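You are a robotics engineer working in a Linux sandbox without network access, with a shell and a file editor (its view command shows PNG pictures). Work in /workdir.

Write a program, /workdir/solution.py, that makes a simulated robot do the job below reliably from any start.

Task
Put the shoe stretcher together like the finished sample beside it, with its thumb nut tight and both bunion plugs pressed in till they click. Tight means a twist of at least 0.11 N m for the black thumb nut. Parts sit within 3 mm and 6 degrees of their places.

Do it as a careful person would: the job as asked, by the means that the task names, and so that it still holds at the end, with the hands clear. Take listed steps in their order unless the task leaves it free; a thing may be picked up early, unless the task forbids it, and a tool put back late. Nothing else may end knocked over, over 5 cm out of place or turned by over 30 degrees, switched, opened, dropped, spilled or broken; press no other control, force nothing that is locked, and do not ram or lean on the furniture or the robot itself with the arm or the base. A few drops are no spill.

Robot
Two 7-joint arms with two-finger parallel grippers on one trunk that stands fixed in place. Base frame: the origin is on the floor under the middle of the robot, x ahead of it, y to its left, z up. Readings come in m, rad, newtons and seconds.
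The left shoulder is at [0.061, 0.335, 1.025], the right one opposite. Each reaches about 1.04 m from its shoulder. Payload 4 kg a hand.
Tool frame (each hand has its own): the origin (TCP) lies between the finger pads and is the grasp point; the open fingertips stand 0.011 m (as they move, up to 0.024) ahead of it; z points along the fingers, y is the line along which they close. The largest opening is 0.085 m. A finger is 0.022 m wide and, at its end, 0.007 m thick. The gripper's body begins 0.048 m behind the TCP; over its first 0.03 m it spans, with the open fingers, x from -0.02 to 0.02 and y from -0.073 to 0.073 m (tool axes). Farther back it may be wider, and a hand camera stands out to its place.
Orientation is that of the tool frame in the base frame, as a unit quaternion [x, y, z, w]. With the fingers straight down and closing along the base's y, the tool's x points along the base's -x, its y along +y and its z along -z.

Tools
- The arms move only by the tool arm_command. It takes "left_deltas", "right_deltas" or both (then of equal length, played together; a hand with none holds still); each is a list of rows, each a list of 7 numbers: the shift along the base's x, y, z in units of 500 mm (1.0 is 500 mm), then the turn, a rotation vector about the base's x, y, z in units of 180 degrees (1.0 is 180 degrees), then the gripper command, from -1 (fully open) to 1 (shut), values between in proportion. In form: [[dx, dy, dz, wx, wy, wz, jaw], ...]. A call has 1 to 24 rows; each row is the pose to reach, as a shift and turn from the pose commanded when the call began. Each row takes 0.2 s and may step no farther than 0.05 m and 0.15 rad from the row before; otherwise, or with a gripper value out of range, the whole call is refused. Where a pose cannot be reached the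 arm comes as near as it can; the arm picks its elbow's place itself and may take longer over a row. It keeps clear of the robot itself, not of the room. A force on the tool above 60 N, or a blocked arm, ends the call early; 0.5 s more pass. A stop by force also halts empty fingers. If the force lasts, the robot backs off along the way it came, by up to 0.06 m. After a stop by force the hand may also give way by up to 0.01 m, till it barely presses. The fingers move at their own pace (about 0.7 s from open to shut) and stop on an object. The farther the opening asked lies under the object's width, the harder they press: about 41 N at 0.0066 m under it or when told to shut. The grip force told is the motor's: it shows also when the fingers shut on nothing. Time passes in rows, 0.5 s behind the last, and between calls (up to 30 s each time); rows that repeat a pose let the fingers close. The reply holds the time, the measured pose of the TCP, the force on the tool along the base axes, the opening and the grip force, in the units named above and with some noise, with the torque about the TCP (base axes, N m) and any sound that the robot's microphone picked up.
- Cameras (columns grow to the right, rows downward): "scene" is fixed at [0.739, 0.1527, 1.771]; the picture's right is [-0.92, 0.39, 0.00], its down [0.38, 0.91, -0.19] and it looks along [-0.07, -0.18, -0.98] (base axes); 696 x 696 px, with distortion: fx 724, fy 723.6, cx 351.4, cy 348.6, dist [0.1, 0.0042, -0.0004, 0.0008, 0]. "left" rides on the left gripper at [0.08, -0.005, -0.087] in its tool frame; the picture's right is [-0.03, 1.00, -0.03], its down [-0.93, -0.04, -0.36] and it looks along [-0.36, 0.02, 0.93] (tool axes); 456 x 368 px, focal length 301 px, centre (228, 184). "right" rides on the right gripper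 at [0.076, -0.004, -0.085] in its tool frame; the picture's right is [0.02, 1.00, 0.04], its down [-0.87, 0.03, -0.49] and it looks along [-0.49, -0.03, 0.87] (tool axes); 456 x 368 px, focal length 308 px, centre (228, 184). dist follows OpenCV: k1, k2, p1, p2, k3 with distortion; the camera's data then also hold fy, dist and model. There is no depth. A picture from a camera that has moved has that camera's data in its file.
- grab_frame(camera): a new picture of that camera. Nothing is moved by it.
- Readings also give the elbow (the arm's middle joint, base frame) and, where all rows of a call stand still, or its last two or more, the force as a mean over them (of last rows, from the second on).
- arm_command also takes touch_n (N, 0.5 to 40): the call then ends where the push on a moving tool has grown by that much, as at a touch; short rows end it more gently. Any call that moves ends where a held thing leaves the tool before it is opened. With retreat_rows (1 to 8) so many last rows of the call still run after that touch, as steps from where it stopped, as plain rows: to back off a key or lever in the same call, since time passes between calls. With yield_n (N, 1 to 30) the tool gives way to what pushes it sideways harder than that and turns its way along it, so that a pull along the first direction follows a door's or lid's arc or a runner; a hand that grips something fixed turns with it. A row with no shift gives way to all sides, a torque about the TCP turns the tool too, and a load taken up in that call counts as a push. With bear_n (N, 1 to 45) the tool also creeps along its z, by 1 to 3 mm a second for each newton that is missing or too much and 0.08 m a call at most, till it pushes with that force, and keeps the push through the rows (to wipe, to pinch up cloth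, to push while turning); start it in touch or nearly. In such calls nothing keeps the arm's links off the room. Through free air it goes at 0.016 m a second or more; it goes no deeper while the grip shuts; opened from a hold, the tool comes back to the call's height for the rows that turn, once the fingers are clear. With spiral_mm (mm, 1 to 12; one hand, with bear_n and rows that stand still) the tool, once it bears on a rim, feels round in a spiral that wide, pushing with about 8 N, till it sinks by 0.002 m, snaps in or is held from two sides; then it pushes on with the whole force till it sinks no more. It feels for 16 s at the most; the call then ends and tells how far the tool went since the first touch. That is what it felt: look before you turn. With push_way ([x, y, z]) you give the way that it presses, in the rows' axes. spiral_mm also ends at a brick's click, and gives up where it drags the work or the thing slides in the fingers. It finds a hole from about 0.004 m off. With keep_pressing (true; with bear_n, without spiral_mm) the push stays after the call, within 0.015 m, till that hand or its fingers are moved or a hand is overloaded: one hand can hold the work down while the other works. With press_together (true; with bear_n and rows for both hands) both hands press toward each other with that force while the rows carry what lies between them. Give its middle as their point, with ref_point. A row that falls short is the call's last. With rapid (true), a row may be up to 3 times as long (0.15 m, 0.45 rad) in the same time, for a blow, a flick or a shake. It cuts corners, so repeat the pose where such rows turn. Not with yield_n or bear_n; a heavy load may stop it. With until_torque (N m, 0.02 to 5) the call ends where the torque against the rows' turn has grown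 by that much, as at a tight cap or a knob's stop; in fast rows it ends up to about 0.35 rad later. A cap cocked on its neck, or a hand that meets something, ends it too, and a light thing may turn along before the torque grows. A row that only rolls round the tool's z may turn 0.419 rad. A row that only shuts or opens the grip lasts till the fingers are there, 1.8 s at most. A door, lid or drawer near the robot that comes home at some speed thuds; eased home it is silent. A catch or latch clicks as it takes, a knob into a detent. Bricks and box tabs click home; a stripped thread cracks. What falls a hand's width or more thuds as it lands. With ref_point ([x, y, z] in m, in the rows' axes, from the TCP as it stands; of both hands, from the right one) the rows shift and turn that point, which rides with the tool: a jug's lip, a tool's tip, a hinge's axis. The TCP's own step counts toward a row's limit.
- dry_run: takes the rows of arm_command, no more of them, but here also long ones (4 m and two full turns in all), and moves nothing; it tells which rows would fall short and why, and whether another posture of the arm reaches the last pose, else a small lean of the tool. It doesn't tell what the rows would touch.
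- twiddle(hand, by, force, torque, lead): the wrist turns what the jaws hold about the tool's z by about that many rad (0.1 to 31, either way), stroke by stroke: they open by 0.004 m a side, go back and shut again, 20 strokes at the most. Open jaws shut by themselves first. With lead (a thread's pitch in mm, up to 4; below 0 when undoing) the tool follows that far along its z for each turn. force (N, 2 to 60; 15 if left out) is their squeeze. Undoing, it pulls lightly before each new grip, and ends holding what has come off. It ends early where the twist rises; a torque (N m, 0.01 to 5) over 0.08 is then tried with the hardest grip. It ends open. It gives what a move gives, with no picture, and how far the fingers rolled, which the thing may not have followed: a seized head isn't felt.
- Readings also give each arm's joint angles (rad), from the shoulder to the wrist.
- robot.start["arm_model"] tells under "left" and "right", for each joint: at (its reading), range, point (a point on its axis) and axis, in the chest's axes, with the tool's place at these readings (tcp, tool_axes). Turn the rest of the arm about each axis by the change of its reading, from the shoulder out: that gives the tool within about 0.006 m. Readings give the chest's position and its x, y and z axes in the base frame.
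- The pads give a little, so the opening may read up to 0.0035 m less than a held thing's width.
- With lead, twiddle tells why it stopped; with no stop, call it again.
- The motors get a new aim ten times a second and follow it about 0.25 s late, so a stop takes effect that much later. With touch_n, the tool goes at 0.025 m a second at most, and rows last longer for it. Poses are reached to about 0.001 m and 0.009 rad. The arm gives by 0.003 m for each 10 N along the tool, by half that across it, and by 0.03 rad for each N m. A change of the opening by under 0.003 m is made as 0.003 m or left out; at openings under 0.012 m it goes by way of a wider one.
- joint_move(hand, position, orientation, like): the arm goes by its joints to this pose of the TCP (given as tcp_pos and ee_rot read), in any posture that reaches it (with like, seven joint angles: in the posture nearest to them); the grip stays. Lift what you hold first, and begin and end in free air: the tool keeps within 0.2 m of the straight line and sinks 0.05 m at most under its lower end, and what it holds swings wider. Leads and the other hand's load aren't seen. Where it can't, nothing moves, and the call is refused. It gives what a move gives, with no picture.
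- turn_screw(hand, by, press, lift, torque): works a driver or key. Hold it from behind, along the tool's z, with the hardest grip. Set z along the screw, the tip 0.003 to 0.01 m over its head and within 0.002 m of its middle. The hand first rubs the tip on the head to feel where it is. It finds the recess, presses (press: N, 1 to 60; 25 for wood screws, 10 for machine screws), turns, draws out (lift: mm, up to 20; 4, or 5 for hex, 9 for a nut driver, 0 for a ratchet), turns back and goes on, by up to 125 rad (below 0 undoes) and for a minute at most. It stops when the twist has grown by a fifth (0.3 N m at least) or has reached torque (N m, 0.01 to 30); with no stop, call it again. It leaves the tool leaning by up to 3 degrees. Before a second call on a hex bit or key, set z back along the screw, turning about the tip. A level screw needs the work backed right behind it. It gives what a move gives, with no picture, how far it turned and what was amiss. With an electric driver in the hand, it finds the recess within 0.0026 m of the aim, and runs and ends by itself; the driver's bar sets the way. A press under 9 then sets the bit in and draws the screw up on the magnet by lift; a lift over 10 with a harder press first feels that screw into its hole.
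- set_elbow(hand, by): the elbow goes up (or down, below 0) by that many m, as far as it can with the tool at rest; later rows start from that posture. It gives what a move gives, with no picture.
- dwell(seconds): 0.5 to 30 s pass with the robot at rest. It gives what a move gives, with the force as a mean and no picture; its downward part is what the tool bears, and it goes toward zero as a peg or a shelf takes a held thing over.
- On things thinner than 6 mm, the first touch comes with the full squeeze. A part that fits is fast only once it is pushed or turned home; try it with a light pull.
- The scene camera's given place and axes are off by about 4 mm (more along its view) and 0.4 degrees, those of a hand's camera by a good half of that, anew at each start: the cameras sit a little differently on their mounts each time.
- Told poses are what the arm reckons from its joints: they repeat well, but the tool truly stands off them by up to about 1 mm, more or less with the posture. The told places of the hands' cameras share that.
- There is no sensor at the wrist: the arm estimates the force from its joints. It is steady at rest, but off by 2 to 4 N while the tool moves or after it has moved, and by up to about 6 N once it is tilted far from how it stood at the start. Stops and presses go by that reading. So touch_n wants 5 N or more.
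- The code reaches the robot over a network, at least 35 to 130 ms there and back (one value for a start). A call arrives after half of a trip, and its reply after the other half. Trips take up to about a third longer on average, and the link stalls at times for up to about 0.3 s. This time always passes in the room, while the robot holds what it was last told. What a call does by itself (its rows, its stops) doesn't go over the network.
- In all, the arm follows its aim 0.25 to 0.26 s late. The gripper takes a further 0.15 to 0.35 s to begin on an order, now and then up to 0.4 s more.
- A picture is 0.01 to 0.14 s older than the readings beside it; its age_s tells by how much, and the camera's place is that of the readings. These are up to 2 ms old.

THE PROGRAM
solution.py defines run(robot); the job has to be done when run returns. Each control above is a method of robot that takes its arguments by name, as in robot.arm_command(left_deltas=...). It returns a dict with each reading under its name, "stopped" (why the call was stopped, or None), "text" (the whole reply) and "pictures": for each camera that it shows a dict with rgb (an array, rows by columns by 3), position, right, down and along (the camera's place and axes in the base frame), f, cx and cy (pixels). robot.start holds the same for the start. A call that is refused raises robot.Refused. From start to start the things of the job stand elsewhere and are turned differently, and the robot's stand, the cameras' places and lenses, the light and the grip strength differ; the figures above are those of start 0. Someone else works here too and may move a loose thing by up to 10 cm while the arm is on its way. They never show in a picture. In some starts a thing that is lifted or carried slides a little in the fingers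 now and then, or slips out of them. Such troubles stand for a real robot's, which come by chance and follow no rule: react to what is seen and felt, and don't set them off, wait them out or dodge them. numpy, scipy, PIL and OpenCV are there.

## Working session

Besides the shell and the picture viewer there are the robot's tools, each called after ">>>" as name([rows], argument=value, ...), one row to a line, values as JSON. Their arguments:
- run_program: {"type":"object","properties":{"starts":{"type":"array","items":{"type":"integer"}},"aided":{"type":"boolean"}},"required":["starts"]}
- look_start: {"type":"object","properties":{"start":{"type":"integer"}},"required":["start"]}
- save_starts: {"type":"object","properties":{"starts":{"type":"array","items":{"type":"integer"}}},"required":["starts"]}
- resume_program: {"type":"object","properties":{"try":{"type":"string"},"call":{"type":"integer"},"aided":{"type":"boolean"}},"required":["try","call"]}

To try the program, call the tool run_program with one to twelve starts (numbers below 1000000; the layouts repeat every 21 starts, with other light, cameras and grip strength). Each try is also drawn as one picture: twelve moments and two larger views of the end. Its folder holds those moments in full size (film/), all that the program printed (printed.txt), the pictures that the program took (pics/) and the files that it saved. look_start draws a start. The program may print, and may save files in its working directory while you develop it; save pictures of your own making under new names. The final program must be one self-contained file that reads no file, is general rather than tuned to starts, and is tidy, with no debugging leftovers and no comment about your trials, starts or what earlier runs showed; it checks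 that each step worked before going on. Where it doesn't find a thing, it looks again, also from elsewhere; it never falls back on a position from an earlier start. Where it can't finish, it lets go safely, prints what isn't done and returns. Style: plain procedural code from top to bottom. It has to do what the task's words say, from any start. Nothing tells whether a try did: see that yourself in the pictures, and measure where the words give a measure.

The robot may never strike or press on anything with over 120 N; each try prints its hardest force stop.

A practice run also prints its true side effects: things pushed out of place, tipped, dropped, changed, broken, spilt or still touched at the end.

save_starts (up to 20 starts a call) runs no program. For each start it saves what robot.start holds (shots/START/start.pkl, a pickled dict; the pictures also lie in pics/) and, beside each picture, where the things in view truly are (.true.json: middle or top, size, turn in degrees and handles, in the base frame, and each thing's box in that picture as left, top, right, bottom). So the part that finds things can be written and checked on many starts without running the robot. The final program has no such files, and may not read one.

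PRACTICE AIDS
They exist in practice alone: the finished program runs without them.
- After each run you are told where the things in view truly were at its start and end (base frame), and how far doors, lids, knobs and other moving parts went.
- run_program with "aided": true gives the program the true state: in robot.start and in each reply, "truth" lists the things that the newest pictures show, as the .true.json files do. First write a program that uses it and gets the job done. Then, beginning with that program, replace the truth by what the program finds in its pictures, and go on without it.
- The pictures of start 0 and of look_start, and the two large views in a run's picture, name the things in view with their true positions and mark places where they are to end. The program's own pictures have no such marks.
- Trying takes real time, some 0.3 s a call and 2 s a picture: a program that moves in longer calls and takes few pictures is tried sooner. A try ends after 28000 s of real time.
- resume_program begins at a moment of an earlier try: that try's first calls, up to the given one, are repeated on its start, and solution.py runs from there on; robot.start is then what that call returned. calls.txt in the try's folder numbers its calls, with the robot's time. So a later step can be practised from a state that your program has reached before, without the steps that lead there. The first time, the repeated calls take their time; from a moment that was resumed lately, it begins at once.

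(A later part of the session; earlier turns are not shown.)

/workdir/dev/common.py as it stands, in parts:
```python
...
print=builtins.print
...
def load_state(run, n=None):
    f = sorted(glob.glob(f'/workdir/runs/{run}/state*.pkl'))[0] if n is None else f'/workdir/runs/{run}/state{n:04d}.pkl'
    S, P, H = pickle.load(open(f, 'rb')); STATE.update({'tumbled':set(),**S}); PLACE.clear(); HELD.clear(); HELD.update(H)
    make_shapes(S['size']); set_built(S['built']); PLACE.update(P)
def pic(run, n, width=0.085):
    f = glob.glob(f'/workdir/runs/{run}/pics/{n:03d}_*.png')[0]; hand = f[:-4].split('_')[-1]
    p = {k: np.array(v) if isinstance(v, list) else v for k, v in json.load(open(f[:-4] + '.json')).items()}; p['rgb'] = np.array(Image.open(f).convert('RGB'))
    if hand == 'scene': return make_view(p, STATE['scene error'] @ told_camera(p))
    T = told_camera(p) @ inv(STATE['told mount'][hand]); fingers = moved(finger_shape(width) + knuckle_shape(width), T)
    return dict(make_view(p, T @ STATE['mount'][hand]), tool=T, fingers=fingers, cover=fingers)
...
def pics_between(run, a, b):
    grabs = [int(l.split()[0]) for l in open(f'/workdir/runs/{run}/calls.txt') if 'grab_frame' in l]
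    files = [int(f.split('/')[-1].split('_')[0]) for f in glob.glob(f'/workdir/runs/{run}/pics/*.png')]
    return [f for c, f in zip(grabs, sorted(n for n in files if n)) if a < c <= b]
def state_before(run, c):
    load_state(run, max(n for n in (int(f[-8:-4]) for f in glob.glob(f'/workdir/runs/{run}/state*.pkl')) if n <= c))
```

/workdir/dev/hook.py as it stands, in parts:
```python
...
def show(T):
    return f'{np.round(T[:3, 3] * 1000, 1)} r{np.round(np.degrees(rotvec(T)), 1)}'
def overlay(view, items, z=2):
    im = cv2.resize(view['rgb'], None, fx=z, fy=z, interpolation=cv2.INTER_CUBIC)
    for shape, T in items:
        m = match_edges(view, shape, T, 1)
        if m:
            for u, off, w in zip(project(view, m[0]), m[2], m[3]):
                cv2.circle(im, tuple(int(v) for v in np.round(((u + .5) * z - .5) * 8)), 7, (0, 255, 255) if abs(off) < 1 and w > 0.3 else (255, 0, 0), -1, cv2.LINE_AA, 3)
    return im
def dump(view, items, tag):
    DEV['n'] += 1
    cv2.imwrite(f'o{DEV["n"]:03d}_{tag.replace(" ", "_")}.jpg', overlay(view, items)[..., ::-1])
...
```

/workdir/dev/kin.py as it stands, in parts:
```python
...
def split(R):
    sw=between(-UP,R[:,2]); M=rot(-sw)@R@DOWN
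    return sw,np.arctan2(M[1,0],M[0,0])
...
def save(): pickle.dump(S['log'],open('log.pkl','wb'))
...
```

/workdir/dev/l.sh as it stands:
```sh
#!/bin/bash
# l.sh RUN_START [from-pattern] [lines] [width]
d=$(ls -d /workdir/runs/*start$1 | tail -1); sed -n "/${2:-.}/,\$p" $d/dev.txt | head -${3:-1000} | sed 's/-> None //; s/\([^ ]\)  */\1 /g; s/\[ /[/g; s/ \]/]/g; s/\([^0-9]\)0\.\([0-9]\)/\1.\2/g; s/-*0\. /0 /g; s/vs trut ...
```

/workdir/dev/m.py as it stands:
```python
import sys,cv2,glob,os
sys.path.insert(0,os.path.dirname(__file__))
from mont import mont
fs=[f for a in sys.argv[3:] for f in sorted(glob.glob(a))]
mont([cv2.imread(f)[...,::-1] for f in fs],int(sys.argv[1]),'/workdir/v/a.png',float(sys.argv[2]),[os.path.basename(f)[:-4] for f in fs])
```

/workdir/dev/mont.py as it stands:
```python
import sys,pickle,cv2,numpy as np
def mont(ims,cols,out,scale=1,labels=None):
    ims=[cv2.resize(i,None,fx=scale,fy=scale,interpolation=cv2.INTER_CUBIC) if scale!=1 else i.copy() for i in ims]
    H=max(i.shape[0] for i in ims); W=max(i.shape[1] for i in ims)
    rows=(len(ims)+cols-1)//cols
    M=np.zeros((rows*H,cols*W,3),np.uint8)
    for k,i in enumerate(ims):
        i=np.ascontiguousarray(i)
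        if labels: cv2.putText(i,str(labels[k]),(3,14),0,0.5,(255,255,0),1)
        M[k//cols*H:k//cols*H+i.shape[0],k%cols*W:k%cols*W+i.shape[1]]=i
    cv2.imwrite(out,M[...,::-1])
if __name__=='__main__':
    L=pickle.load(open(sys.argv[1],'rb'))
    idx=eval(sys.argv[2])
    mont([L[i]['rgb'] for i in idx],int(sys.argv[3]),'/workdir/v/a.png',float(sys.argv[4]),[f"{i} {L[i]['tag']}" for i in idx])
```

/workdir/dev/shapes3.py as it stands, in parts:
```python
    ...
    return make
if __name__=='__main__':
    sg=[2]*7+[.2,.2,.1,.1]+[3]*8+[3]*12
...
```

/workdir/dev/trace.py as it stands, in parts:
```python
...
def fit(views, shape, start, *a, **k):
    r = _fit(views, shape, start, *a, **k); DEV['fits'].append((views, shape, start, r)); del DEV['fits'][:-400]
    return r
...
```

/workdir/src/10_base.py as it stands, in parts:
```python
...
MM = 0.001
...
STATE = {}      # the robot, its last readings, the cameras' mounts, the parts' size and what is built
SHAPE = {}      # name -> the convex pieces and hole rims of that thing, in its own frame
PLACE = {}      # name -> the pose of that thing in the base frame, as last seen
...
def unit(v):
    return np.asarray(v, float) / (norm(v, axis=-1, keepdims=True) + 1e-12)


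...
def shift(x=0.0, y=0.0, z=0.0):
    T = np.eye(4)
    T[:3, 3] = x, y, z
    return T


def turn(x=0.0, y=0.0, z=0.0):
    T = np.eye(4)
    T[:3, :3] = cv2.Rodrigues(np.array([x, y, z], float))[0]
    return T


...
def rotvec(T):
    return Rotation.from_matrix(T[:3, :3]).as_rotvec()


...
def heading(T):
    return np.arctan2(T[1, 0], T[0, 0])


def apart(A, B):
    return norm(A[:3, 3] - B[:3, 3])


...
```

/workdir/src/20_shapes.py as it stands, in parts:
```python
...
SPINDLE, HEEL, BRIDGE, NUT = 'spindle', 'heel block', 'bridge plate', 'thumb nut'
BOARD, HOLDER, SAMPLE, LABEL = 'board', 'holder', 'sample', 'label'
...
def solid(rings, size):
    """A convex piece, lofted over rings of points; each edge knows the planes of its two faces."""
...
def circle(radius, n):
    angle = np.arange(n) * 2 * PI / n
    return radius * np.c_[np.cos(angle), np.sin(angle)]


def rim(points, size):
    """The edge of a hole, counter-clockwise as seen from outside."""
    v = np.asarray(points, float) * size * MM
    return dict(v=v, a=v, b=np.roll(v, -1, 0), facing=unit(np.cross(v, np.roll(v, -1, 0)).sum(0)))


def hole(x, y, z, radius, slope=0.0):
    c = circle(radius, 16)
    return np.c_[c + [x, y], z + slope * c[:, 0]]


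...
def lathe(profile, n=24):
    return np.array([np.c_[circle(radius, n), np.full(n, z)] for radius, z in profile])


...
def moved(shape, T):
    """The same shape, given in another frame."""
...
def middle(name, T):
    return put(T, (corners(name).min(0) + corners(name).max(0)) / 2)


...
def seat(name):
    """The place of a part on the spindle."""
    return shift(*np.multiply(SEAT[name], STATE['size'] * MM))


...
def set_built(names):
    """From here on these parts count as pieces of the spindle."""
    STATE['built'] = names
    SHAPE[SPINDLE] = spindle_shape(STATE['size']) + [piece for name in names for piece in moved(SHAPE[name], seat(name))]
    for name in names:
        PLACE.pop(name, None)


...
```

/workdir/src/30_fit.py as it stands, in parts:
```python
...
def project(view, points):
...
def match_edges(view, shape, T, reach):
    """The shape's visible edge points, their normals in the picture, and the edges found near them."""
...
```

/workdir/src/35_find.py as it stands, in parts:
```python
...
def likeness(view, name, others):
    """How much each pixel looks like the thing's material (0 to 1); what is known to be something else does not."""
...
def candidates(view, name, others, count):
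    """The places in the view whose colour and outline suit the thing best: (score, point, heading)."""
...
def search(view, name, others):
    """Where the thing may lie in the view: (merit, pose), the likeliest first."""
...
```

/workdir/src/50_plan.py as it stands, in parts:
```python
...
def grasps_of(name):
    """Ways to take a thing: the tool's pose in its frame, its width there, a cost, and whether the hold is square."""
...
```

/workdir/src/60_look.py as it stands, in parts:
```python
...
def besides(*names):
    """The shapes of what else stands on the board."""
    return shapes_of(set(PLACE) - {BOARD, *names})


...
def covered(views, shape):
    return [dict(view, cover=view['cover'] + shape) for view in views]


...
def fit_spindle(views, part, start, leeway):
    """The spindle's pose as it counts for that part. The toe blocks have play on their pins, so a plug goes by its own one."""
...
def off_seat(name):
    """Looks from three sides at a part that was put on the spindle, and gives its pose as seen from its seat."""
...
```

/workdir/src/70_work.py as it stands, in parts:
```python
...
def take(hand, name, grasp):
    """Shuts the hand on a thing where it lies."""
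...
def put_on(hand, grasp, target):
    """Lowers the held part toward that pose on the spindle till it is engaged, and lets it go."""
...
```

```bash
cd /workdir && dev/l.sh 11 'fit_part(thumb' 24 170 | tail -17;  dev/l.sh 6 'fit_part(thumb' 34 170 | tail -27; dev/l.sh 36 . 34 230
```

```text
  lower 8N -> False left [-.2 0 -.5] dF [2.8 -.3 -.4] #326
 take share .59 moved [1.4 -.4 -.1] r[0 0 -.1] T [0 -1.5 -.8] o072
 put_on(right, G<[0 0 26.2] r[0 180 0.] c.4 o44>, [0 0 53.4] r[0 0 -60.]) #329 t=554.0
  check_hold(right) share .37 moved [1.7 .2 -3.4] r[.2 4.1 -0.] T [-1. -2.2 -3.] o073
  check_hold(right) share .67 moved [0 0 .1] r[.1 0 -0.] T [-2.6 -1.5 -2.2] o074
  sight_spindle(thumb nut) share .64 moved [-1.6 2.4 -.4] r[0 0 -.2] T [.4 -3.1 1.2] o075
   miss [.1 -1.6 11.8]
  lower 10N -> False left [-.4 -.5 -.3] dF [.8 .3 .2] #338
  check_hold(right) share .71 moved [0 0 .1] r[.1 .1 -0.] T [-2.6 -2.5 -2.1] o076
  sight_spindle(thumb nut) share .61 moved [.2 .1 0.] r[0 0 -0.] T [.5 -3.3 1.3] o077
   miss [.1 -.5 16.3]
  lower 7N -> True left [.6 .3 11.7] dF [-.3 .3 .2] #344
  check_hold(right) share .72 moved [0 0 .1] r[.1 0 -0.] T [-2.6 -1.5 -1.5] o078
  sight_spindle(thumb nut) share .60 moved [-.1 0 -0.] r[0 0 -.1] T [.5 -3.1 1.3] o079
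   miss [-.2 .6 8.8]
 off_seat(thumb nut) #347 t=577.6
  sight_spindle(thumb nut) share .64 moved [1.8 -2.4 0.] r[0 0 .3] T [.4 -2.4 1.3] o080
 take share .70 moved [.3 0 .8] r[0 0 -.1] T [.1 .8 .3] o069
 put_on(right, G<[0 0 27.] r[0 -162.8 -0.] c.7 o42>, [0 0 49.8] r[0 0 -90.]) #330 t=577.3
  check_hold(right) share .56 moved [.8 .3 -3.5] r[.1 3.2 -0.] T [-1.6 -.4 -2.1] o070
  check_hold(right) share .70 moved [0 0 0.] r[0 0 -0.] T [-.9 -.4 -1.8] o071
  sight_spindle(thumb nut) share .71 moved [3.2 2.2 -.9] r[0 0 -0.] T [.4 1.2 2.1] o072
   miss [-.2 -.2 10.]
  lower 10N -> False left [.2 .3 -.1] dF [-2.2 -1.2 .6] #343
  check_hold(right) share .74 moved [0 0 0.] r[0 0 -0.] T [-1.2 -.8 -1.4] o073
  sight_spindle(thumb nut) share .71 moved [.4 0 -0.] r[0 0 -.1] T [.5 .7 2.1] o074
   miss [-.8 .2 16.4]
  lower 7N -> True left [.4 0 10.6] dF [-.2 -4.5 .7] #349
  check_hold(right) share .72 moved [-.1 .1 -.1] r[-.1 0 -0.] T [-.9 -.2 -1.4] o075
  sight_spindle(thumb nut) share .70 moved [-.3 .1 -0.] r[0 0 -.1] T [.7 1.1 2.1] o076
   miss [.4 .3 7.6]
 off_seat(thumb nut) #352 t=603.1
  sight_spindle(thumb nut) share .53 moved [2.5 2.7 .2] r[0 0 .2] T [.7 1. 2.3] o077
 off_seat -> RAISED share .31 moved [.8 1.7 -1.4] r[-1.9 -1.6 -.1] T [-2.3 .8 11.] o078
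fit_part -> RAISED
thumb nut: the thumb nut is not on the spindle
clear_hands() #359 t=615.8
fit_part(thumb nut) #360 t=623.0
 note_missing((spindle, thumb nut)) +thumb nut [714. -104.]
 inspect(thumb nut) #361 t=623.0
  measure(thumb nut) -> ([714.3 -103.9 732.9] r[9.5 39.3 -26.1], 0, 1) share .00 moved [0 0 -0.] r[0 0 0.] T [15.9 8.2 -39.6] o079
  measure(thumb nut) -> ([771.3 -151.5 724.7] r[0 0 -88.8], .2715, 1) share .27 moved [.1 .3 -.1] r[0 0 0.] T [69.3 -37.5 -46.3] o080
  measure(thumb nut) -> ([741.9 -132.9 752.9] r[77.9 42.7 -100.], .4333, 1) share .43 moved [1.5 -.9 .1] r[1.5 -1.5 .1] T [36.7 -24.1 -22.8] o081
  measure(thumb nut) -> ([740.2 -132.6 752.8] r[73.3 41.6 -97.5], .4344, 1) share .43 moved [.2 -.4 .4] r[8.1 -3.3 -.7] T [35.4 -24. -22.6] o082
size_up() #0 t=.0
 note_missing((spindle)) +label [747. 222.] +spindle [668. -10.] +long [689. -250.] +short toe [785. 102.] +heel block [676. 307.] +holder [555. -53.] +thumb nut [518. 35.]
 inspect(spindle) #6 t=9.9
  measure(spindle) -> ([665.9 -16.2 741.4] r[0 0 -96.4], .6809, .9838) share .68 moved [6.9 -1.5 11.4] r[0 0 .1] T [.8 1.1 .4] o001
  measure(spindle) -> ([665.1 -16.4 742.3] r[0 0 -96.5], .6797, .9815) share .68 moved [.3 -.8 .9] r[0 0 -.1] T [.1 .9 1.3] o002
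  measure(spindle) -> ([665.2 -16.3 742.2] r[0 0 -96.5], .6896, .9813) share .69 moved [-.1 -.9 -.1] r[0 0 -.9] T [.2 1. 1.2] o003
 inspect -> .
 measure(spindle) -> ([665.1 -16.4 742.3] r[0 0 -96.5], .6791, .9816) share .68 moved [.1 -.1 .1] r[0 0 -0.] T [.1 .9 1.3] o004
 measure(spindle) -> ([665.1 -16.4 742.4] r[0 0 -96.5], .6802, .9996) share .68 moved [0 -.1 .1] r[0 0 -0.] T [0 .9 1.4] o005
 measure(spindle) -> ([665.1 -16.4 742.4] r[0 0 -96.5], .6823, .9999) share .68 moved [0 0 0.] r[0 0 -0.] T [0 .9 1.4] o006
 note_missing((sample, label, holder)) +label [743. 212.] +long [809. 92.] +short toe [781. 94.] +heel block [672. 296.] +holder [553. -59.] +thumb nut [517. 28.]
 note_missing((sample, label, holder)) +bridge plate [586. 137.]
fit_part(long) #38 t=92.2
 inspect(long) #40 t=97.0
  measure(long) -> ([808. 92. 745.] r[0 0 -94.], .806, 1) share .81 moved [-.3 -1.1 2.7] r[.1 .2 .2] T [134.3 360.7 4.1] o007
  measure(long) -> ([808. 92. 745.] r[0 0 -94.], .8057, 1) share .81 moved [-.2 2.5 0.] r[.1 .2 0.] T [134.3 360.7 4.1] o008
 inspect -> .
 slide_spindle(long) #47 t=108.4
  plan_slide(long) -> (right, G<[-47. 0 35.3] r[0 -162.8 -0.] c.4 o25>, .)
  take(right, spindle, G<[-47. 0 35.3] r[0 -162.8 -0.] c.4 o25>) #47 t=108.4
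   lower 8N -> False left [-.1 -.2 -.6] dF [-.9 -2. .2] #62
  take share .42 moved [.6 -.2 -1.] r[0 0 -.1] T [-.1 .3 .4] o009
fit_part -> False
fit_part(long) #67 t=154.0
 inspect(spindle) #70 t=159.6
  measure(spindle) -> ([609.3 -157. 742.] r[0 -.1 -97.], .5346, 1) share .53 moved [.5 -.1 .3] r[0 0 -.3] T [.7 .2 .9] o010
  measure(spindle) -> ([610.4 -157.3 741.8] r[0 0 -96.5], .5524, 1) share .55 moved [.1 -7. -.6] r[0 0 -2.3] T [1.4 0 .8] o011
  measure(spindle) -> ([610.1 -157.2 741.9] r[0 0 -96.6], .5398, 1) share .54 moved [.3 -2.8 .1] r[0 0 -.1] T [1.2 .1 .9] o012
 inspect -> .
 inspect(long) #77 t=169.7
  measure(long) -> ([808.1 91.8 744.8] r[0 0 -94.], .8639, 1) share .86 moved [-1.3 -2.4 -.3] r[.3 .2 .3] T [131.5 365.5 3.8] o013
  measure(long) -> ([808.1 91.8 744.8] r[0 0 -94.], .8645, 1) share .87 moved [-.1 .1 -2.5] r[.3 .2 -0.] T [131.5 365.5 3.8] o014
 inspect -> .
 slide_spindle(long) #85 t=186.0
```

```bash
cd /workdir && cat > dev/r6.py <<'E'
exec(open('/workdir/dev/common.py').read())
run='023_start36'; load_state(run)
ps=pics_between(run,10,38); print(ps)
for k in list(PLACE):
    if k not in (BOARD,SPINDLE): del PLACE[k]
ims=[]
for n in ps[1:]:
    v=pic(run,n); c=candidates(v,SAMPLE,besides(),4); r=search(v,SAMPLE,besides())
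    print(n,v['rgb'].shape,[(round(float(s),2),np.round(p[:2]*1000)) for s,p,a in c],[(round(m,2),np.round(T[:2,3]*1000),round(np.degrees(heading(T)))) for m,T in r[:2]])
    if v['rgb'].shape[0]>600 and not ims:
        ims=[overlay(v,[(SHAPE[SAMPLE],r[0][1])],1), np.dstack([likeness(v,SAMPLE,besides())*255]*3).astype(np.uint8)]
Image.fromarray(np.hstack(ims)).save('v/a.png')
E
python dev/r6.py; cp v/a.png v/b.png; python dev/m.py 1 0.6 runs/023_start11/o081* runs/023_start6/o078*
```

```text
[14, 17, 18, 21, 23, 26, 28, 32, 35, 39, 41, 45, 48]
17 (696, 696, 3) [(0.55, array([451., 186.])), (0.52, array([ 480., -305.])), (0.52, array([455., 245.])), (0.51, array([441., -15.]))] [(np.float64(0.12), array([433.,  33.]), 94), (np.float64(0.09), array([444., 198.]), -99)]
18 (696, 696, 3) [(0.55, array([451., 186.])), (0.52, array([ 480., -305.])), (0.51, array([460., 253.])), (0.51, array([447., 132.]))] [(np.float64(0.11), array([436.,  82.]), -100), (np.float64(0.08), array([ 438., -340.]), -141)]
21 (368, 456, 3) [(0.63, array([810., 204.])), (0.4, array([925., 272.])), (0.38, array([750., 178.])), (0.37, array([737., 293.]))] [(np.float64(0.66), array([800., 147.]), -94), (np.float64(0.14), array([778., 137.]), -55)]
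23 (368, 456, 3) [(0.43, array([745., 288.])), (0.41, array([928., 263.])), (0.41, array([807., 212.])), (0.33, array([889., 249.]))] [(np.float64(0.18), array([820., 260.]), 77), (np.float64(0.15), array([792., 275.]), -15)]
26 (368, 456, 3) [(0.44, array([458., 418.])), (0.4, array([455., 376.])), (0.39, array([463., 481.])), (0.35, array([751., 313.]))] [(np.float64(0.15), array([798., 315.]), 2), (np.float64(0.11), array([473., 548.]), 80)]
28 (368, 456, 3) [(0.56, array([806., 204.])), (0.4, array([826., 240.])), (0.39, array([886., 384.])), (0.37, array([815.,  22.]))] [(np.float64(0.66), array([801., 148.]), -94), (np.float64(0.22), array([823., 191.]), -90)]
32 (368, 456, 3) [(0.42, array([ 802., -281.])), (0.35, array([ 879., -202.])), (0.35, array([ 887., -333.])), (0.35, array([ 656., -258.]))] [(np.float64(0.18), array([ 848., -276.]), 5), (np.float64(0.16), array([ 909., -294.]), 86)]
35 (368, 456, 3) [(0.39, array([ 785., -288.])), (0.34, array([ 827., -295.])), (0.3, array([ 743., -277.])), (0.28, array([ 753., -320.]))] [(np.float64(0.17), array([ 832., -301.]), -13), (np.float64(0.16), array([ 891., -307.]), -11)]
39 (368, 456, 3) [(0.52, array([802., 208.])), (0.45, array([927., 301.])), (0.44, array([750., 309.])), (0.42, array([725., 129.]))] [(np.float64(0.29), array([800., 159.]), -95), (np.float64(0.2), array([800., 308.]), -3)]
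41 (368, 456, 3) [(0.5, array([806., 204.])), (0.45, array([826., 240.])), (0.41, array([878., 384.])), (0.4, array([807.,  31.]))] [(np.float64(0.62), array([802., 149.]), -93), (np.float64(0.26), array([833., 287.]), 76)]
45 (368, 456, 3) [(0.4, array([ 802., -277.])), (0.4, array([ 628., -243.])), (0.4, array([ 672., -268.])), (0.4, array([ 495., -276.]))] [(np.float64(0.2), array([ 853., -275.]), 4), (np.float64(0.14), array([ 625., -253.]), 162)]
48 (368, 456, 3) [(0.36, array([ 487., -272.])), (0.33, array([ 407., -384.])), (0.33, array([ 786., -271.])), (0.31, array([ 459., -240.]))] [(np.float64(0.1), array([ 738., -265.]), 173), (np.float64(0.09), array([ 537., -266.]), 16)]
```

View /workdir/v/b.png

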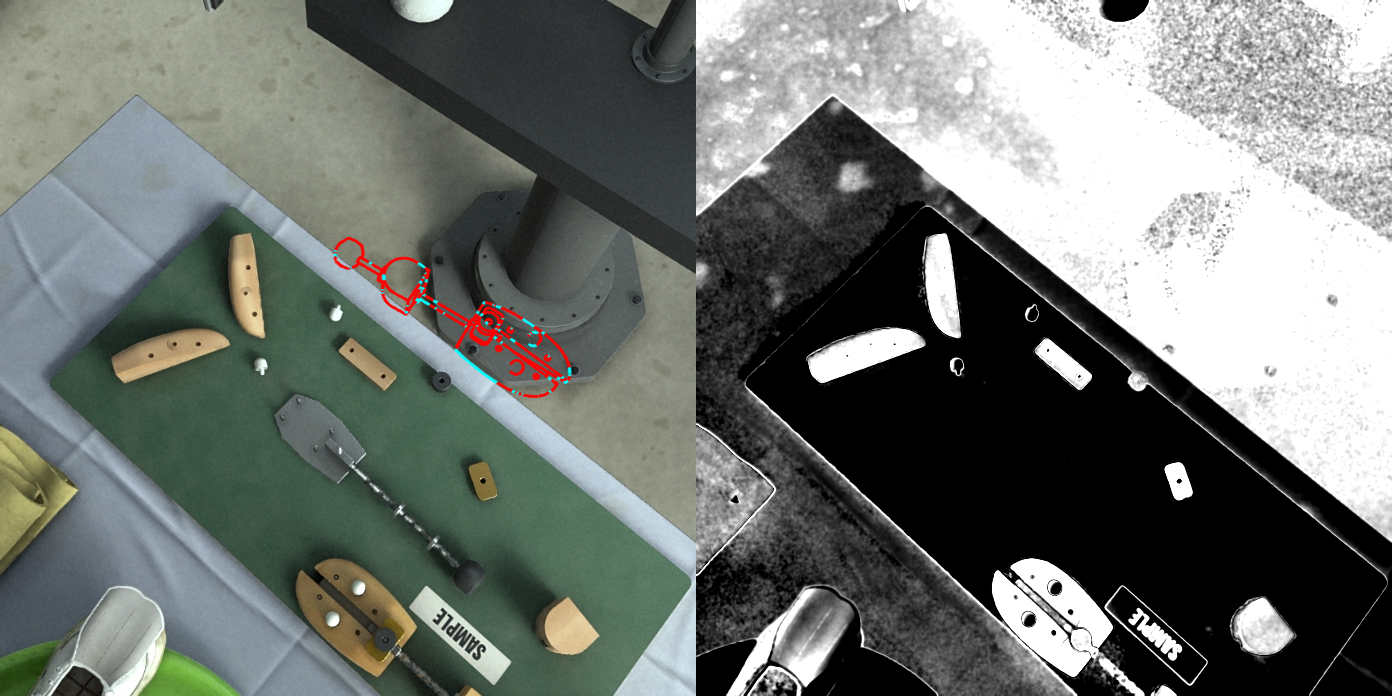

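View /workdir/v/a.png

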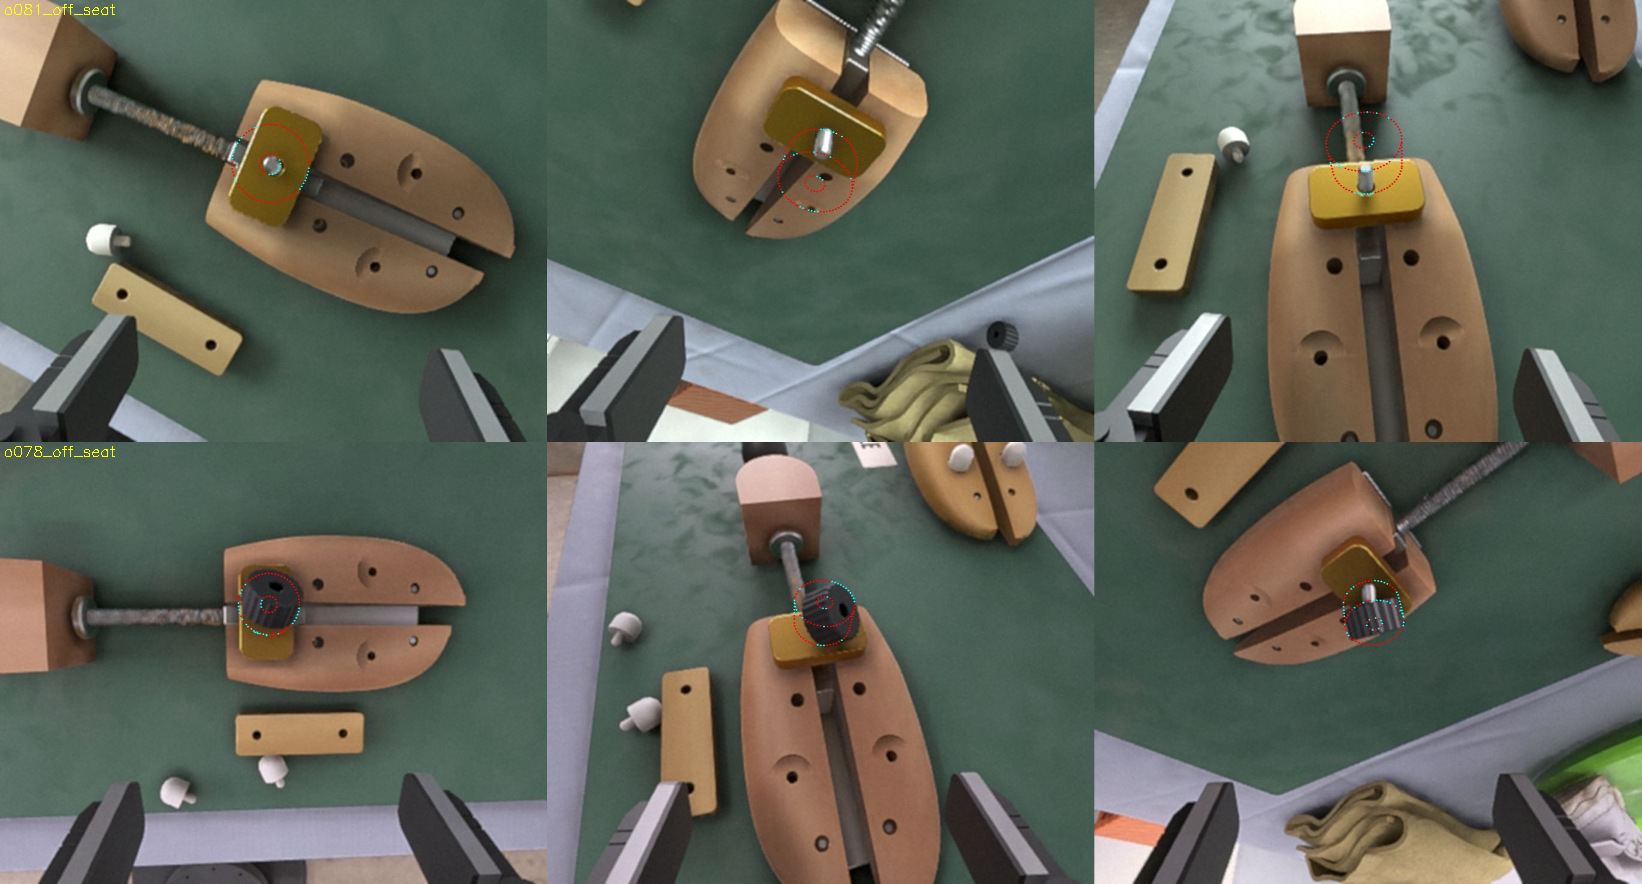

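```bash
cd /workdir && cat > dev/r7.py <<'E'
exec(open('/workdir/dev/common.py').read())
import subprocess
ims=[]
for run in ('023_start11','023_start6','023_start26','023_start16','023_start24','022_start0'):
    L=open(f'runs/{run}/dev.txt').read().split('\n')
    k=[i for i,l in enumerate(L) if l.startswith(' take(') and 'thumb' in l][0]
    l=[l for l in L[k:] if 'check_hold' in l][0]; print(run,l); o=l.split()[-1]
    im=cv2.imread(glob.glob(f'runs/{run}/{o}*')[0])[...,::-1]
    c=int(re.search(r'#(\d+)',[l for l in L[k:] if 'put_on' in l][0]).group(1))
    state_before(run,c); n=pics_between(run,c,c+4)[0]; raw=pic(run,n)['rgb']
    cy,cx=np.argwhere((im[...,1]>200)&(im[...,2]>200)&(im[...,0]<90)).mean(0).astype(int)
    a=cv2.resize(im[cy-90:cy+90,cx-90:cx+90],(300,300)); b=cv2.resize((255*(raw[cy//2-45:cy//2+45,cx//2-45:cx//2+45]/255)**.55).astype(np.uint8),(300,300),interpolation=cv2.INTER_CUBIC)
    ims.append(np.vstack([a,b]))
Image.fromarray(np.hstack(ims)).save('v/a.png')
E
python dev/r7.py
```

```text
023_start11   check_hold(right) -> None share 0.37 moved [ 1.7  0.2 -3.4] r[ 0.2  4.1 -0. ] vs truth [-1.  -2.2 -3. ] o073
023_start6   check_hold(right) -> None share 0.56 moved [ 0.8  0.3 -3.5] r[ 0.1  3.2 -0. ] vs truth [-1.6 -0.4 -2.1] o070
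023_start26   check_hold(right) -> None share 0.54 moved [ 0.3 -0.2 -0.2] r[-0.1  0.4 -0. ] vs truth [1.2 0.2 7.4] o066
023_start16   check_hold(right) -> None share 0.69 moved [ 0.5  0.1 -0.3] r[-0.1 -0.3  0. ] vs truth [-0.3 -0.4 -1.1] o070
023_start24   check_hold(left) -> None share 0.63 moved [ 1.9  0.2 -3.7] r[-0.   1.6  0. ] vs truth [ 0.2  1.  -3.3] o072
022_start0   check_hold(right) -> None share 0.78 moved [ 0.8 -0.  -0.1] r[ 0.  -0.4  0. ] vs truth [-0.  -0.6 -1.2] o058
```

View /workdir/v/a.png

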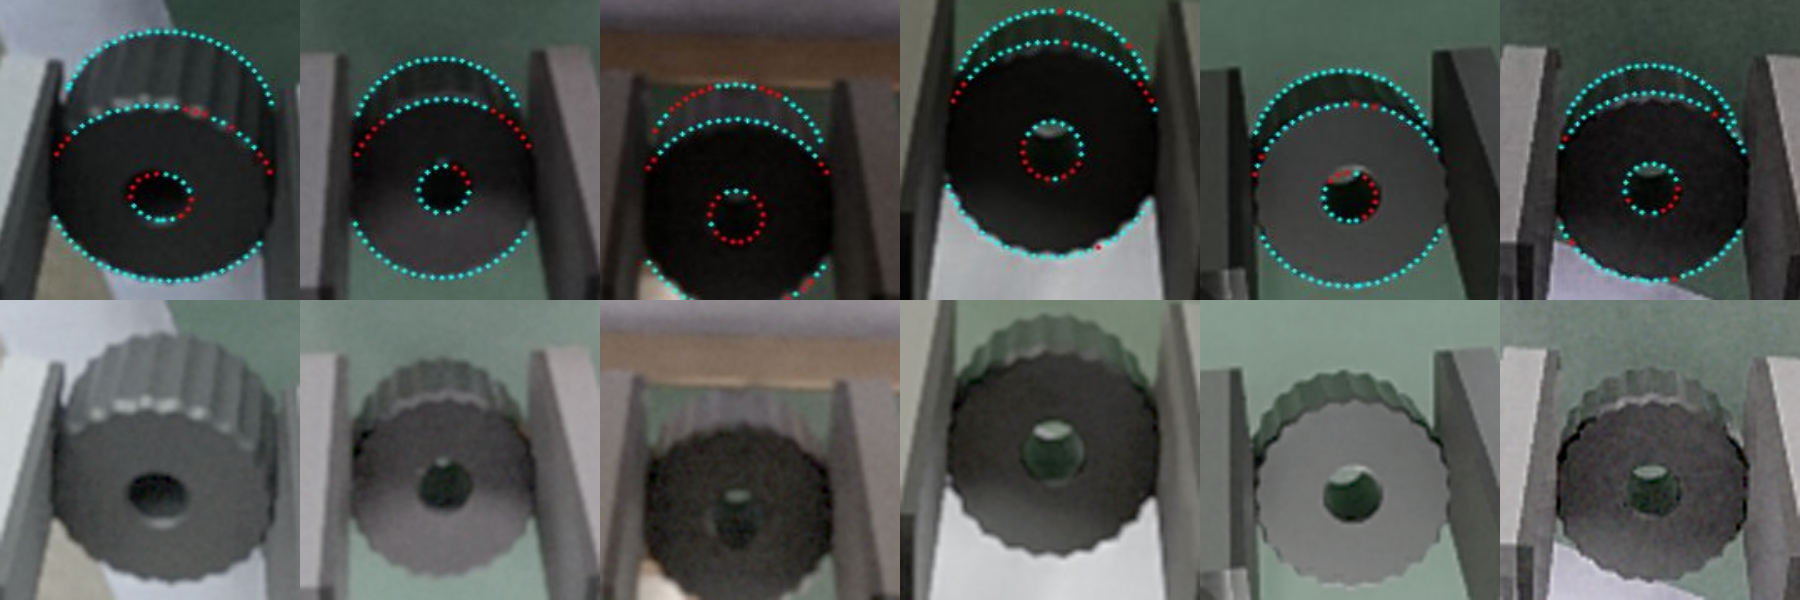

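```bash
cd /workdir && dev/l.sh 26 'fit_part(first' 18 170 | grep -v inspect;  dev/l.sh 16 'fit_part(first' 20 170 | grep -v inspect; grep -h -A1 'put_on(' runs/02[1-3]*/dev.txt | grep check_hold | sed 's/  */ /g; s/vs truth.*//; s/check_hold//; s/-> None share//' | awk '{printf "%s |", $0} NR%3==0 {print ""}' | sed 's/(right)//g; s/(left)//g; s/\[ /[/g' | head -0
```

```text
fit_part(first plug) #379 t=839.9
  measure(first plug) -> ([559.3 -184. 729.5] r[-80.6 61.5 80.5], .9486, 1) share .95 moved [.3 4.1 -3.] r[-27.5 .2 .1] T [-.6 0 .5] o081
  measure(first plug) -> ([559.3 -183.9 729.5] r[-81.2 60.2 81.3], .9491, 1) share .95 moved [-.1 -.7 .2] r[-14.7 -.5 -.4] T [-.6 .1 .5] o082
 take(right, first plug, G<[18.6 0 12.8] r[0 -114.1 -0.] c.4 o33>) #388 t=855.3
  lower 8N -> False left [.3 -.3 -.2] dF [-.7 1.2 2.6] #400
 take share .97 moved [-.3 -.3 -.3] r[.1 0 0.] T [-.8 -.3 .3] o083
 put_on(right, G<[18.6 0 12.8] r[0 -114.1 -0.] c.4 o33>, [57.1 21.9 30.] r[0 0 -0.]) #403 t=878.5
  check_hold(right) share .73 moved [-1.4 .1 -4.5] r[.1 -16.2 -.1] T [1.2 -4.4 -1.8] o084
  check_hold(right) share .91 moved [0 0 .2] r[0 0 0.] T [-.4 1.5 -4.4] o085
  sight_spindle(first plug) share .71 moved [2.7 2.7 -.3] r[0 0 -.2] T [8.7 -56.2 4.6] o086
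 put_on -> RAISED
fit_part -> RAISED
first plug: the first plug has turned in the fingers
clear_hands() #412 t=887.4
 plan_stopover(first plug, [0 0 0.] r[0 90 0.], [560.7 -188.2 727.9] r[-66.4 -89.5 -50.3]) -> (right, G<[23.7 -.1 10.5] r[.4 -97.9 -.3] c.0 o0>, [605. -180.9 729.8] r[-91
 lay_down(right, [605. -180.9 729.8] r[-91.6 -51.5 -91.6]) #412 t=887.4
fit_part(first plug) #410 t=883.6
  measure(first plug) -> ([612.4 -36.3 739.] r[119.3 12.3 -121.6], .5089, 1) share .51 moved [.7 5.7 5.9] r[2.5 -1.2 .6] T [.4 2.1 0.] o085
  measure(first plug) -> ([612. -40 739.] r[-115.2 22.6 114.8], .8967, 1) share .90 moved [.6 -.5 -.6] r[-9.6 .2 -.1] T [.1 .2 0.] o086
  measure(first plug) -> ([612. -40 739.] r[-115. 22.6 114.5], .8973, 1) share .90 moved [0 -.7 0.] r[-13.2 .1 -.4] T [.1 .1 0.] o087
 take(right, first plug, G<[18.7 0 14.9] r[0 -114.1 -0.] c.5 o33>) #419 t=900.6
  lower 8N -> False left [.7 -.2 .1] dF [-.4 -1.1 -.9] #432
 take share .87 moved [-.4 .1 -.2] r[.1 0 -0.] T [.4 .2 .7] o088
 put_on(right, G<[18.7 0 14.9] r[0 -114.1 -0.] c.5 o33>, [55.9 21.4 29.4] r[0 0 -30.]) #435 t=922.9
  check_hold(right) share .61 moved [-1. .1 -3.8] r[0 -15. -0.] T [4.6 -.8 -1.2] o089
  check_hold(right) share .87 moved [0 .1 .2] r[0 .1 -0.] T [1.5 1.3 -3.6] o090
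  sight_spindle(first plug) share .65 moved [2.7 -2.4 -1.4] r[0 0 -.1] T [17.3 -51.8 3.7] o091
 put_on -> RAISED
fit_part -> RAISED
first plug: the first plug has turned in the fingers
clear_hands() #445 t=934.0
 plan_stopover(first plug, [0 0 0.] r[0 90 0.], [615.6 -41.1 738.] r[-20.5 -103.5 -15.8]) -> (right, G<[23.9 -.2 12.1] r[.1 -99.3 -0.] c.0 o0>, [609. -41.3 739.7] r[-42.3
 lay_down(right, [609. -41.3 739.7] r[-42.3 -82.6 -42.3]) #445 t=934.0
  lower 6N -> False left [-.2 -.1 -0.] dF [-.8 -.5 1.6] #448
```

```bash
cd /workdir && cat > dev/nutfit.py <<'E'
exec(open('/workdir/dev/common.py').read())
# sets of three views of the nut on the spindle, with well spread directions
sets=[]
for d in sorted(glob.glob('runs/02[0-3]*')):
    run=d[5:]; L=open(d+'/dev.txt').read().split('\n')
    ks=[i for i,l in enumerate(L) if l.startswith(' off_seat(thumb')]
    if len(ks)<3: continue
    c=int(re.search(r'#(\d+)',L[ks[-1]]).group(1))
    nxt=[n for n in sorted(int(f[-8:-4]) for f in glob.glob(d+'/state*')) if n>c]
    if not nxt: continue
    load_state(run,nxt[0]); set_built([p for p in STATE['built'] if p!=NUT])
    views=[pic(run,n) for n in pics_between(run,c,nxt[0])][:3]
    for view in views:
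        seen = fit_spindle(covered([view], besides(SPINDLE)+moved(SHAPE[NUT],PLACE[SPINDLE]@seat(NUT))), NUT, PLACE[SPINDLE], [0.5 * MM] * 3 + [0] * 3)[0]
        view['T'] = PLACE[SPINDLE] @ inv(seen) @ view['T']
    sets.append((run,STATE['size'],views,PLACE[SPINDLE]@seat(NUT)))
print(len(sets))
def nut(R,H,c,h,size): return [solid(lathe([(R-c,0),(R,c),(R,H-c),(R-c*1.001,H)] if c else [(R,0),(R,H)]),size), rim(hole(0,0,H,h),size)]
def edges(pts,size,views,T,cover):
    out=[]
    for v in views:
        m=match_edges(dict(v,cover=v['cover']+cover),pts,T,1.5)
        if m is None: continue
        p,n,off,cl=m; c=project(v,T[:3,3]+T[:3,2]*((p-T[:3,3])@T[:3,2]).mean()); r=project(v,p)-c
        rr=np.sum(r*n,1); out.append(np.c_[off/rr,cl,np.sum(unit(p-T[:3,3])[:,:2]*unit(v['T'][:2,3]-T[:2,3]),1)])
    return np.vstack(out)
for run,size,views,T in sets:
    T,sh,g,_=fit(views,nut(12.0,13,0,3.3,size),T,[1*MM]*3+[.02]*3,(3,2,1.5,1,1),growth=0.03)
    o=edges([rim(np.c_[circle(11.8,48),np.full(48,13*g)],size)],size,views,T,[]); o=o[o[:,1]>.5]
    h=edges([rim(np.c_[circle(3.3,48),np.full(48,13*g)],size)],size,views,T,[]); h=h[h[:,1]>.5]
    print(run,round(size,3),'share',round(sh,2),'R',round(12*g,2),'top near',np.round(11.8*(1+np.median(o[o[:,2]>.3,0])),2),'far',np.round(11.8*(1+np.median(o[o[:,2]<-.3,0])),2),'hole',np.round(3.3*(1+np.median(h[:,0])),2))
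pickle.dump(sets,open('/tmp/nutsets.pkl','wb'))
E
python dev/nutfit.py
```

```text
9
020_start15 0.981 share 0.76 R 12.1 top near 12.04 far 11.87 hole 3.27
021_start18 1.018 share 0.83 R 11.99 top near 11.76 far 11.78 hole 3.41
021_start25 1.006 share 0.74 R 12.09 top near 11.88 far 12.0 hole 3.28
021_start5 0.992 share 0.75 R 12.02 top near 11.63 far 11.91 hole 3.31
022_start0 0.974 share 0.73 R 12.17 top near 12.09 far 12.07 hole 3.29
022_start8 1.013 share 0.71 R 11.99 top near 12.07 far 11.82 hole 3.21
023_start16 0.972 share 0.73 R 12.03 top near 11.72 far 11.85 hole 3.27
023_start24 1.018 share 0.69 R 12.07 top near 11.71 far 11.88 hole 3.29
023_start26 0.993 share 0.71 R 12.13 top near 12.11 far 11.78 hole 3.31
```

```bash
cd /workdir && cat > dev/holds.py <<'E'
exec(open('/workdir/dev/common.py').read())
def parseT(s):
    a=[np.array(x.split(),float) for x in re.findall(r'\[([^\]]*)\]',s)[:2]]
    return shift(*a[0]*MM)@turn(*np.radians(a[1]))
def holds(pattern):
    out=[]
    for d in sorted(glob.glob(pattern)):
        run=d[5:]; L=open(d+'/dev.txt').read().split('\n')
        for k,l in enumerate(L):
            if l.startswith(' put_on('):
                tk=[x for x in L[:k] if x.startswith(' take(')][-1]; hand,name=tk[6:].split(', ')[:2]
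                c=int(re.search(r'#(\d+)',l).group(1)); nx=[int(re.search(r'#(\d+)',x).group(1)) for x in L[k+1:] if '#' in x][0]
                out.append((run,hand,name,parseT(tk),c,nx,L[k+1]))
    return out
def hold_views(h):
    run,hand,name,G,c,nx,l=h
    state_before(run,c)
    g=min(grasps_of(name),key=lambda g:apart(g['T'],G)+.1*norm(rotvec(g['T']@inv(G))))
    return [dict(v,cover=v['fingers']) for v in (pic(run,n,g['width']-1.0*MM) for n in pics_between(run,c,nx))]
if __name__=='__main__':
    ims=[]
    for h in holds('runs/023*'):
        if 'plug' not in h[2]: continue
        v=hold_views(h)[0]; name=h[2]; T0=v['tool']@inv(h[3]); pads=v['tool']@shift(z=.015)
        T,sh,g,_=fit([v],SHAPE[name],T0,[MM,MM,MM,.02,.03,.02],frame=pads)
        T2,sh2,g2,_=fit([v],SHAPE[name],T0,[MM,MM,MM,.02,.03,.02],frame=pads,growth=.03)
        print(h[0],round(sh,2),show(inv(T0)@T),round(sh2,2),round(g2,3),h[6][33:90])
        cx,cy=project(v,middle(name,T)).astype(int)
        ims.append(np.vstack([overlay(v,it,4)[4*cy-112:4*cy+112,4*cx-112:4*cx+112] for it in ([(SHAPE[name],T)],[(SHAPE[name],T0@parseT(h[6]))],[])]))
    Image.fromarray(np.hstack(ims)).save('v/a.png')
E
python dev/holds.py
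```

```text
023_start16 0.63 [-0.6  0.   0.3] r[ 0.   0.2 -0. ] 0.63 1.0  0.61 moved [-1.   0.1 -3.8] r[  0. -15.  -0.] vs truth [
023_start16 0.85 [-0.1  0.2 -0.1] r[ 0.   0.1 -0. ] 0.89 0.991  0.76 moved [-1.8  0.2 -3.4] r[ 0.  -1.5 -0. ] vs truth [
023_start16 0.9 [-0.4  0.   0. ] r[-0.   0.2  0. ] 0.9 0.993  0.90 moved [-0.7  0.1  0.2] r[ 0.   0.3 -0. ] vs truth [
023_start24 0.89 [-0.4 -0.   0.1] r[-0.   0.1 -0. ] 0.89 0.997  0.86 moved [-0.2 -0.   0.1] r[-0.   0.1  0. ] vs truth [
023_start24 0.96 [-0.1 -0.1  0.1] r[0.  0.1 0. ] 0.96 1.001 0.96 moved [ 0.6 -0.  -0.4] r[-0.  -0.2  0. ] vs truth [-
023_start26 0.82 [-0.4  0.1  0.1] r[ 0.   0.2 -0. ] 0.82 0.995  0.73 moved [-1.4  0.1 -4.5] r[  0.1 -16.2  -0.1] vs trut
023_start26 0.74 [-0.1 -0.  -0. ] r[0.  0.1 0. ] 0.73 0.993  0.77 moved [-0.5 -0.1  0.2] r[0.  0.2 0. ] vs truth [-0.
023_start26 0.96 [-0.7  0.1 -0.3] r[0.  0.1 0. ] 0.96 0.989  0.96 moved [-0.4  0.1 -0.3] r[ 0.  -0.1 -0. ] vs truth [
```

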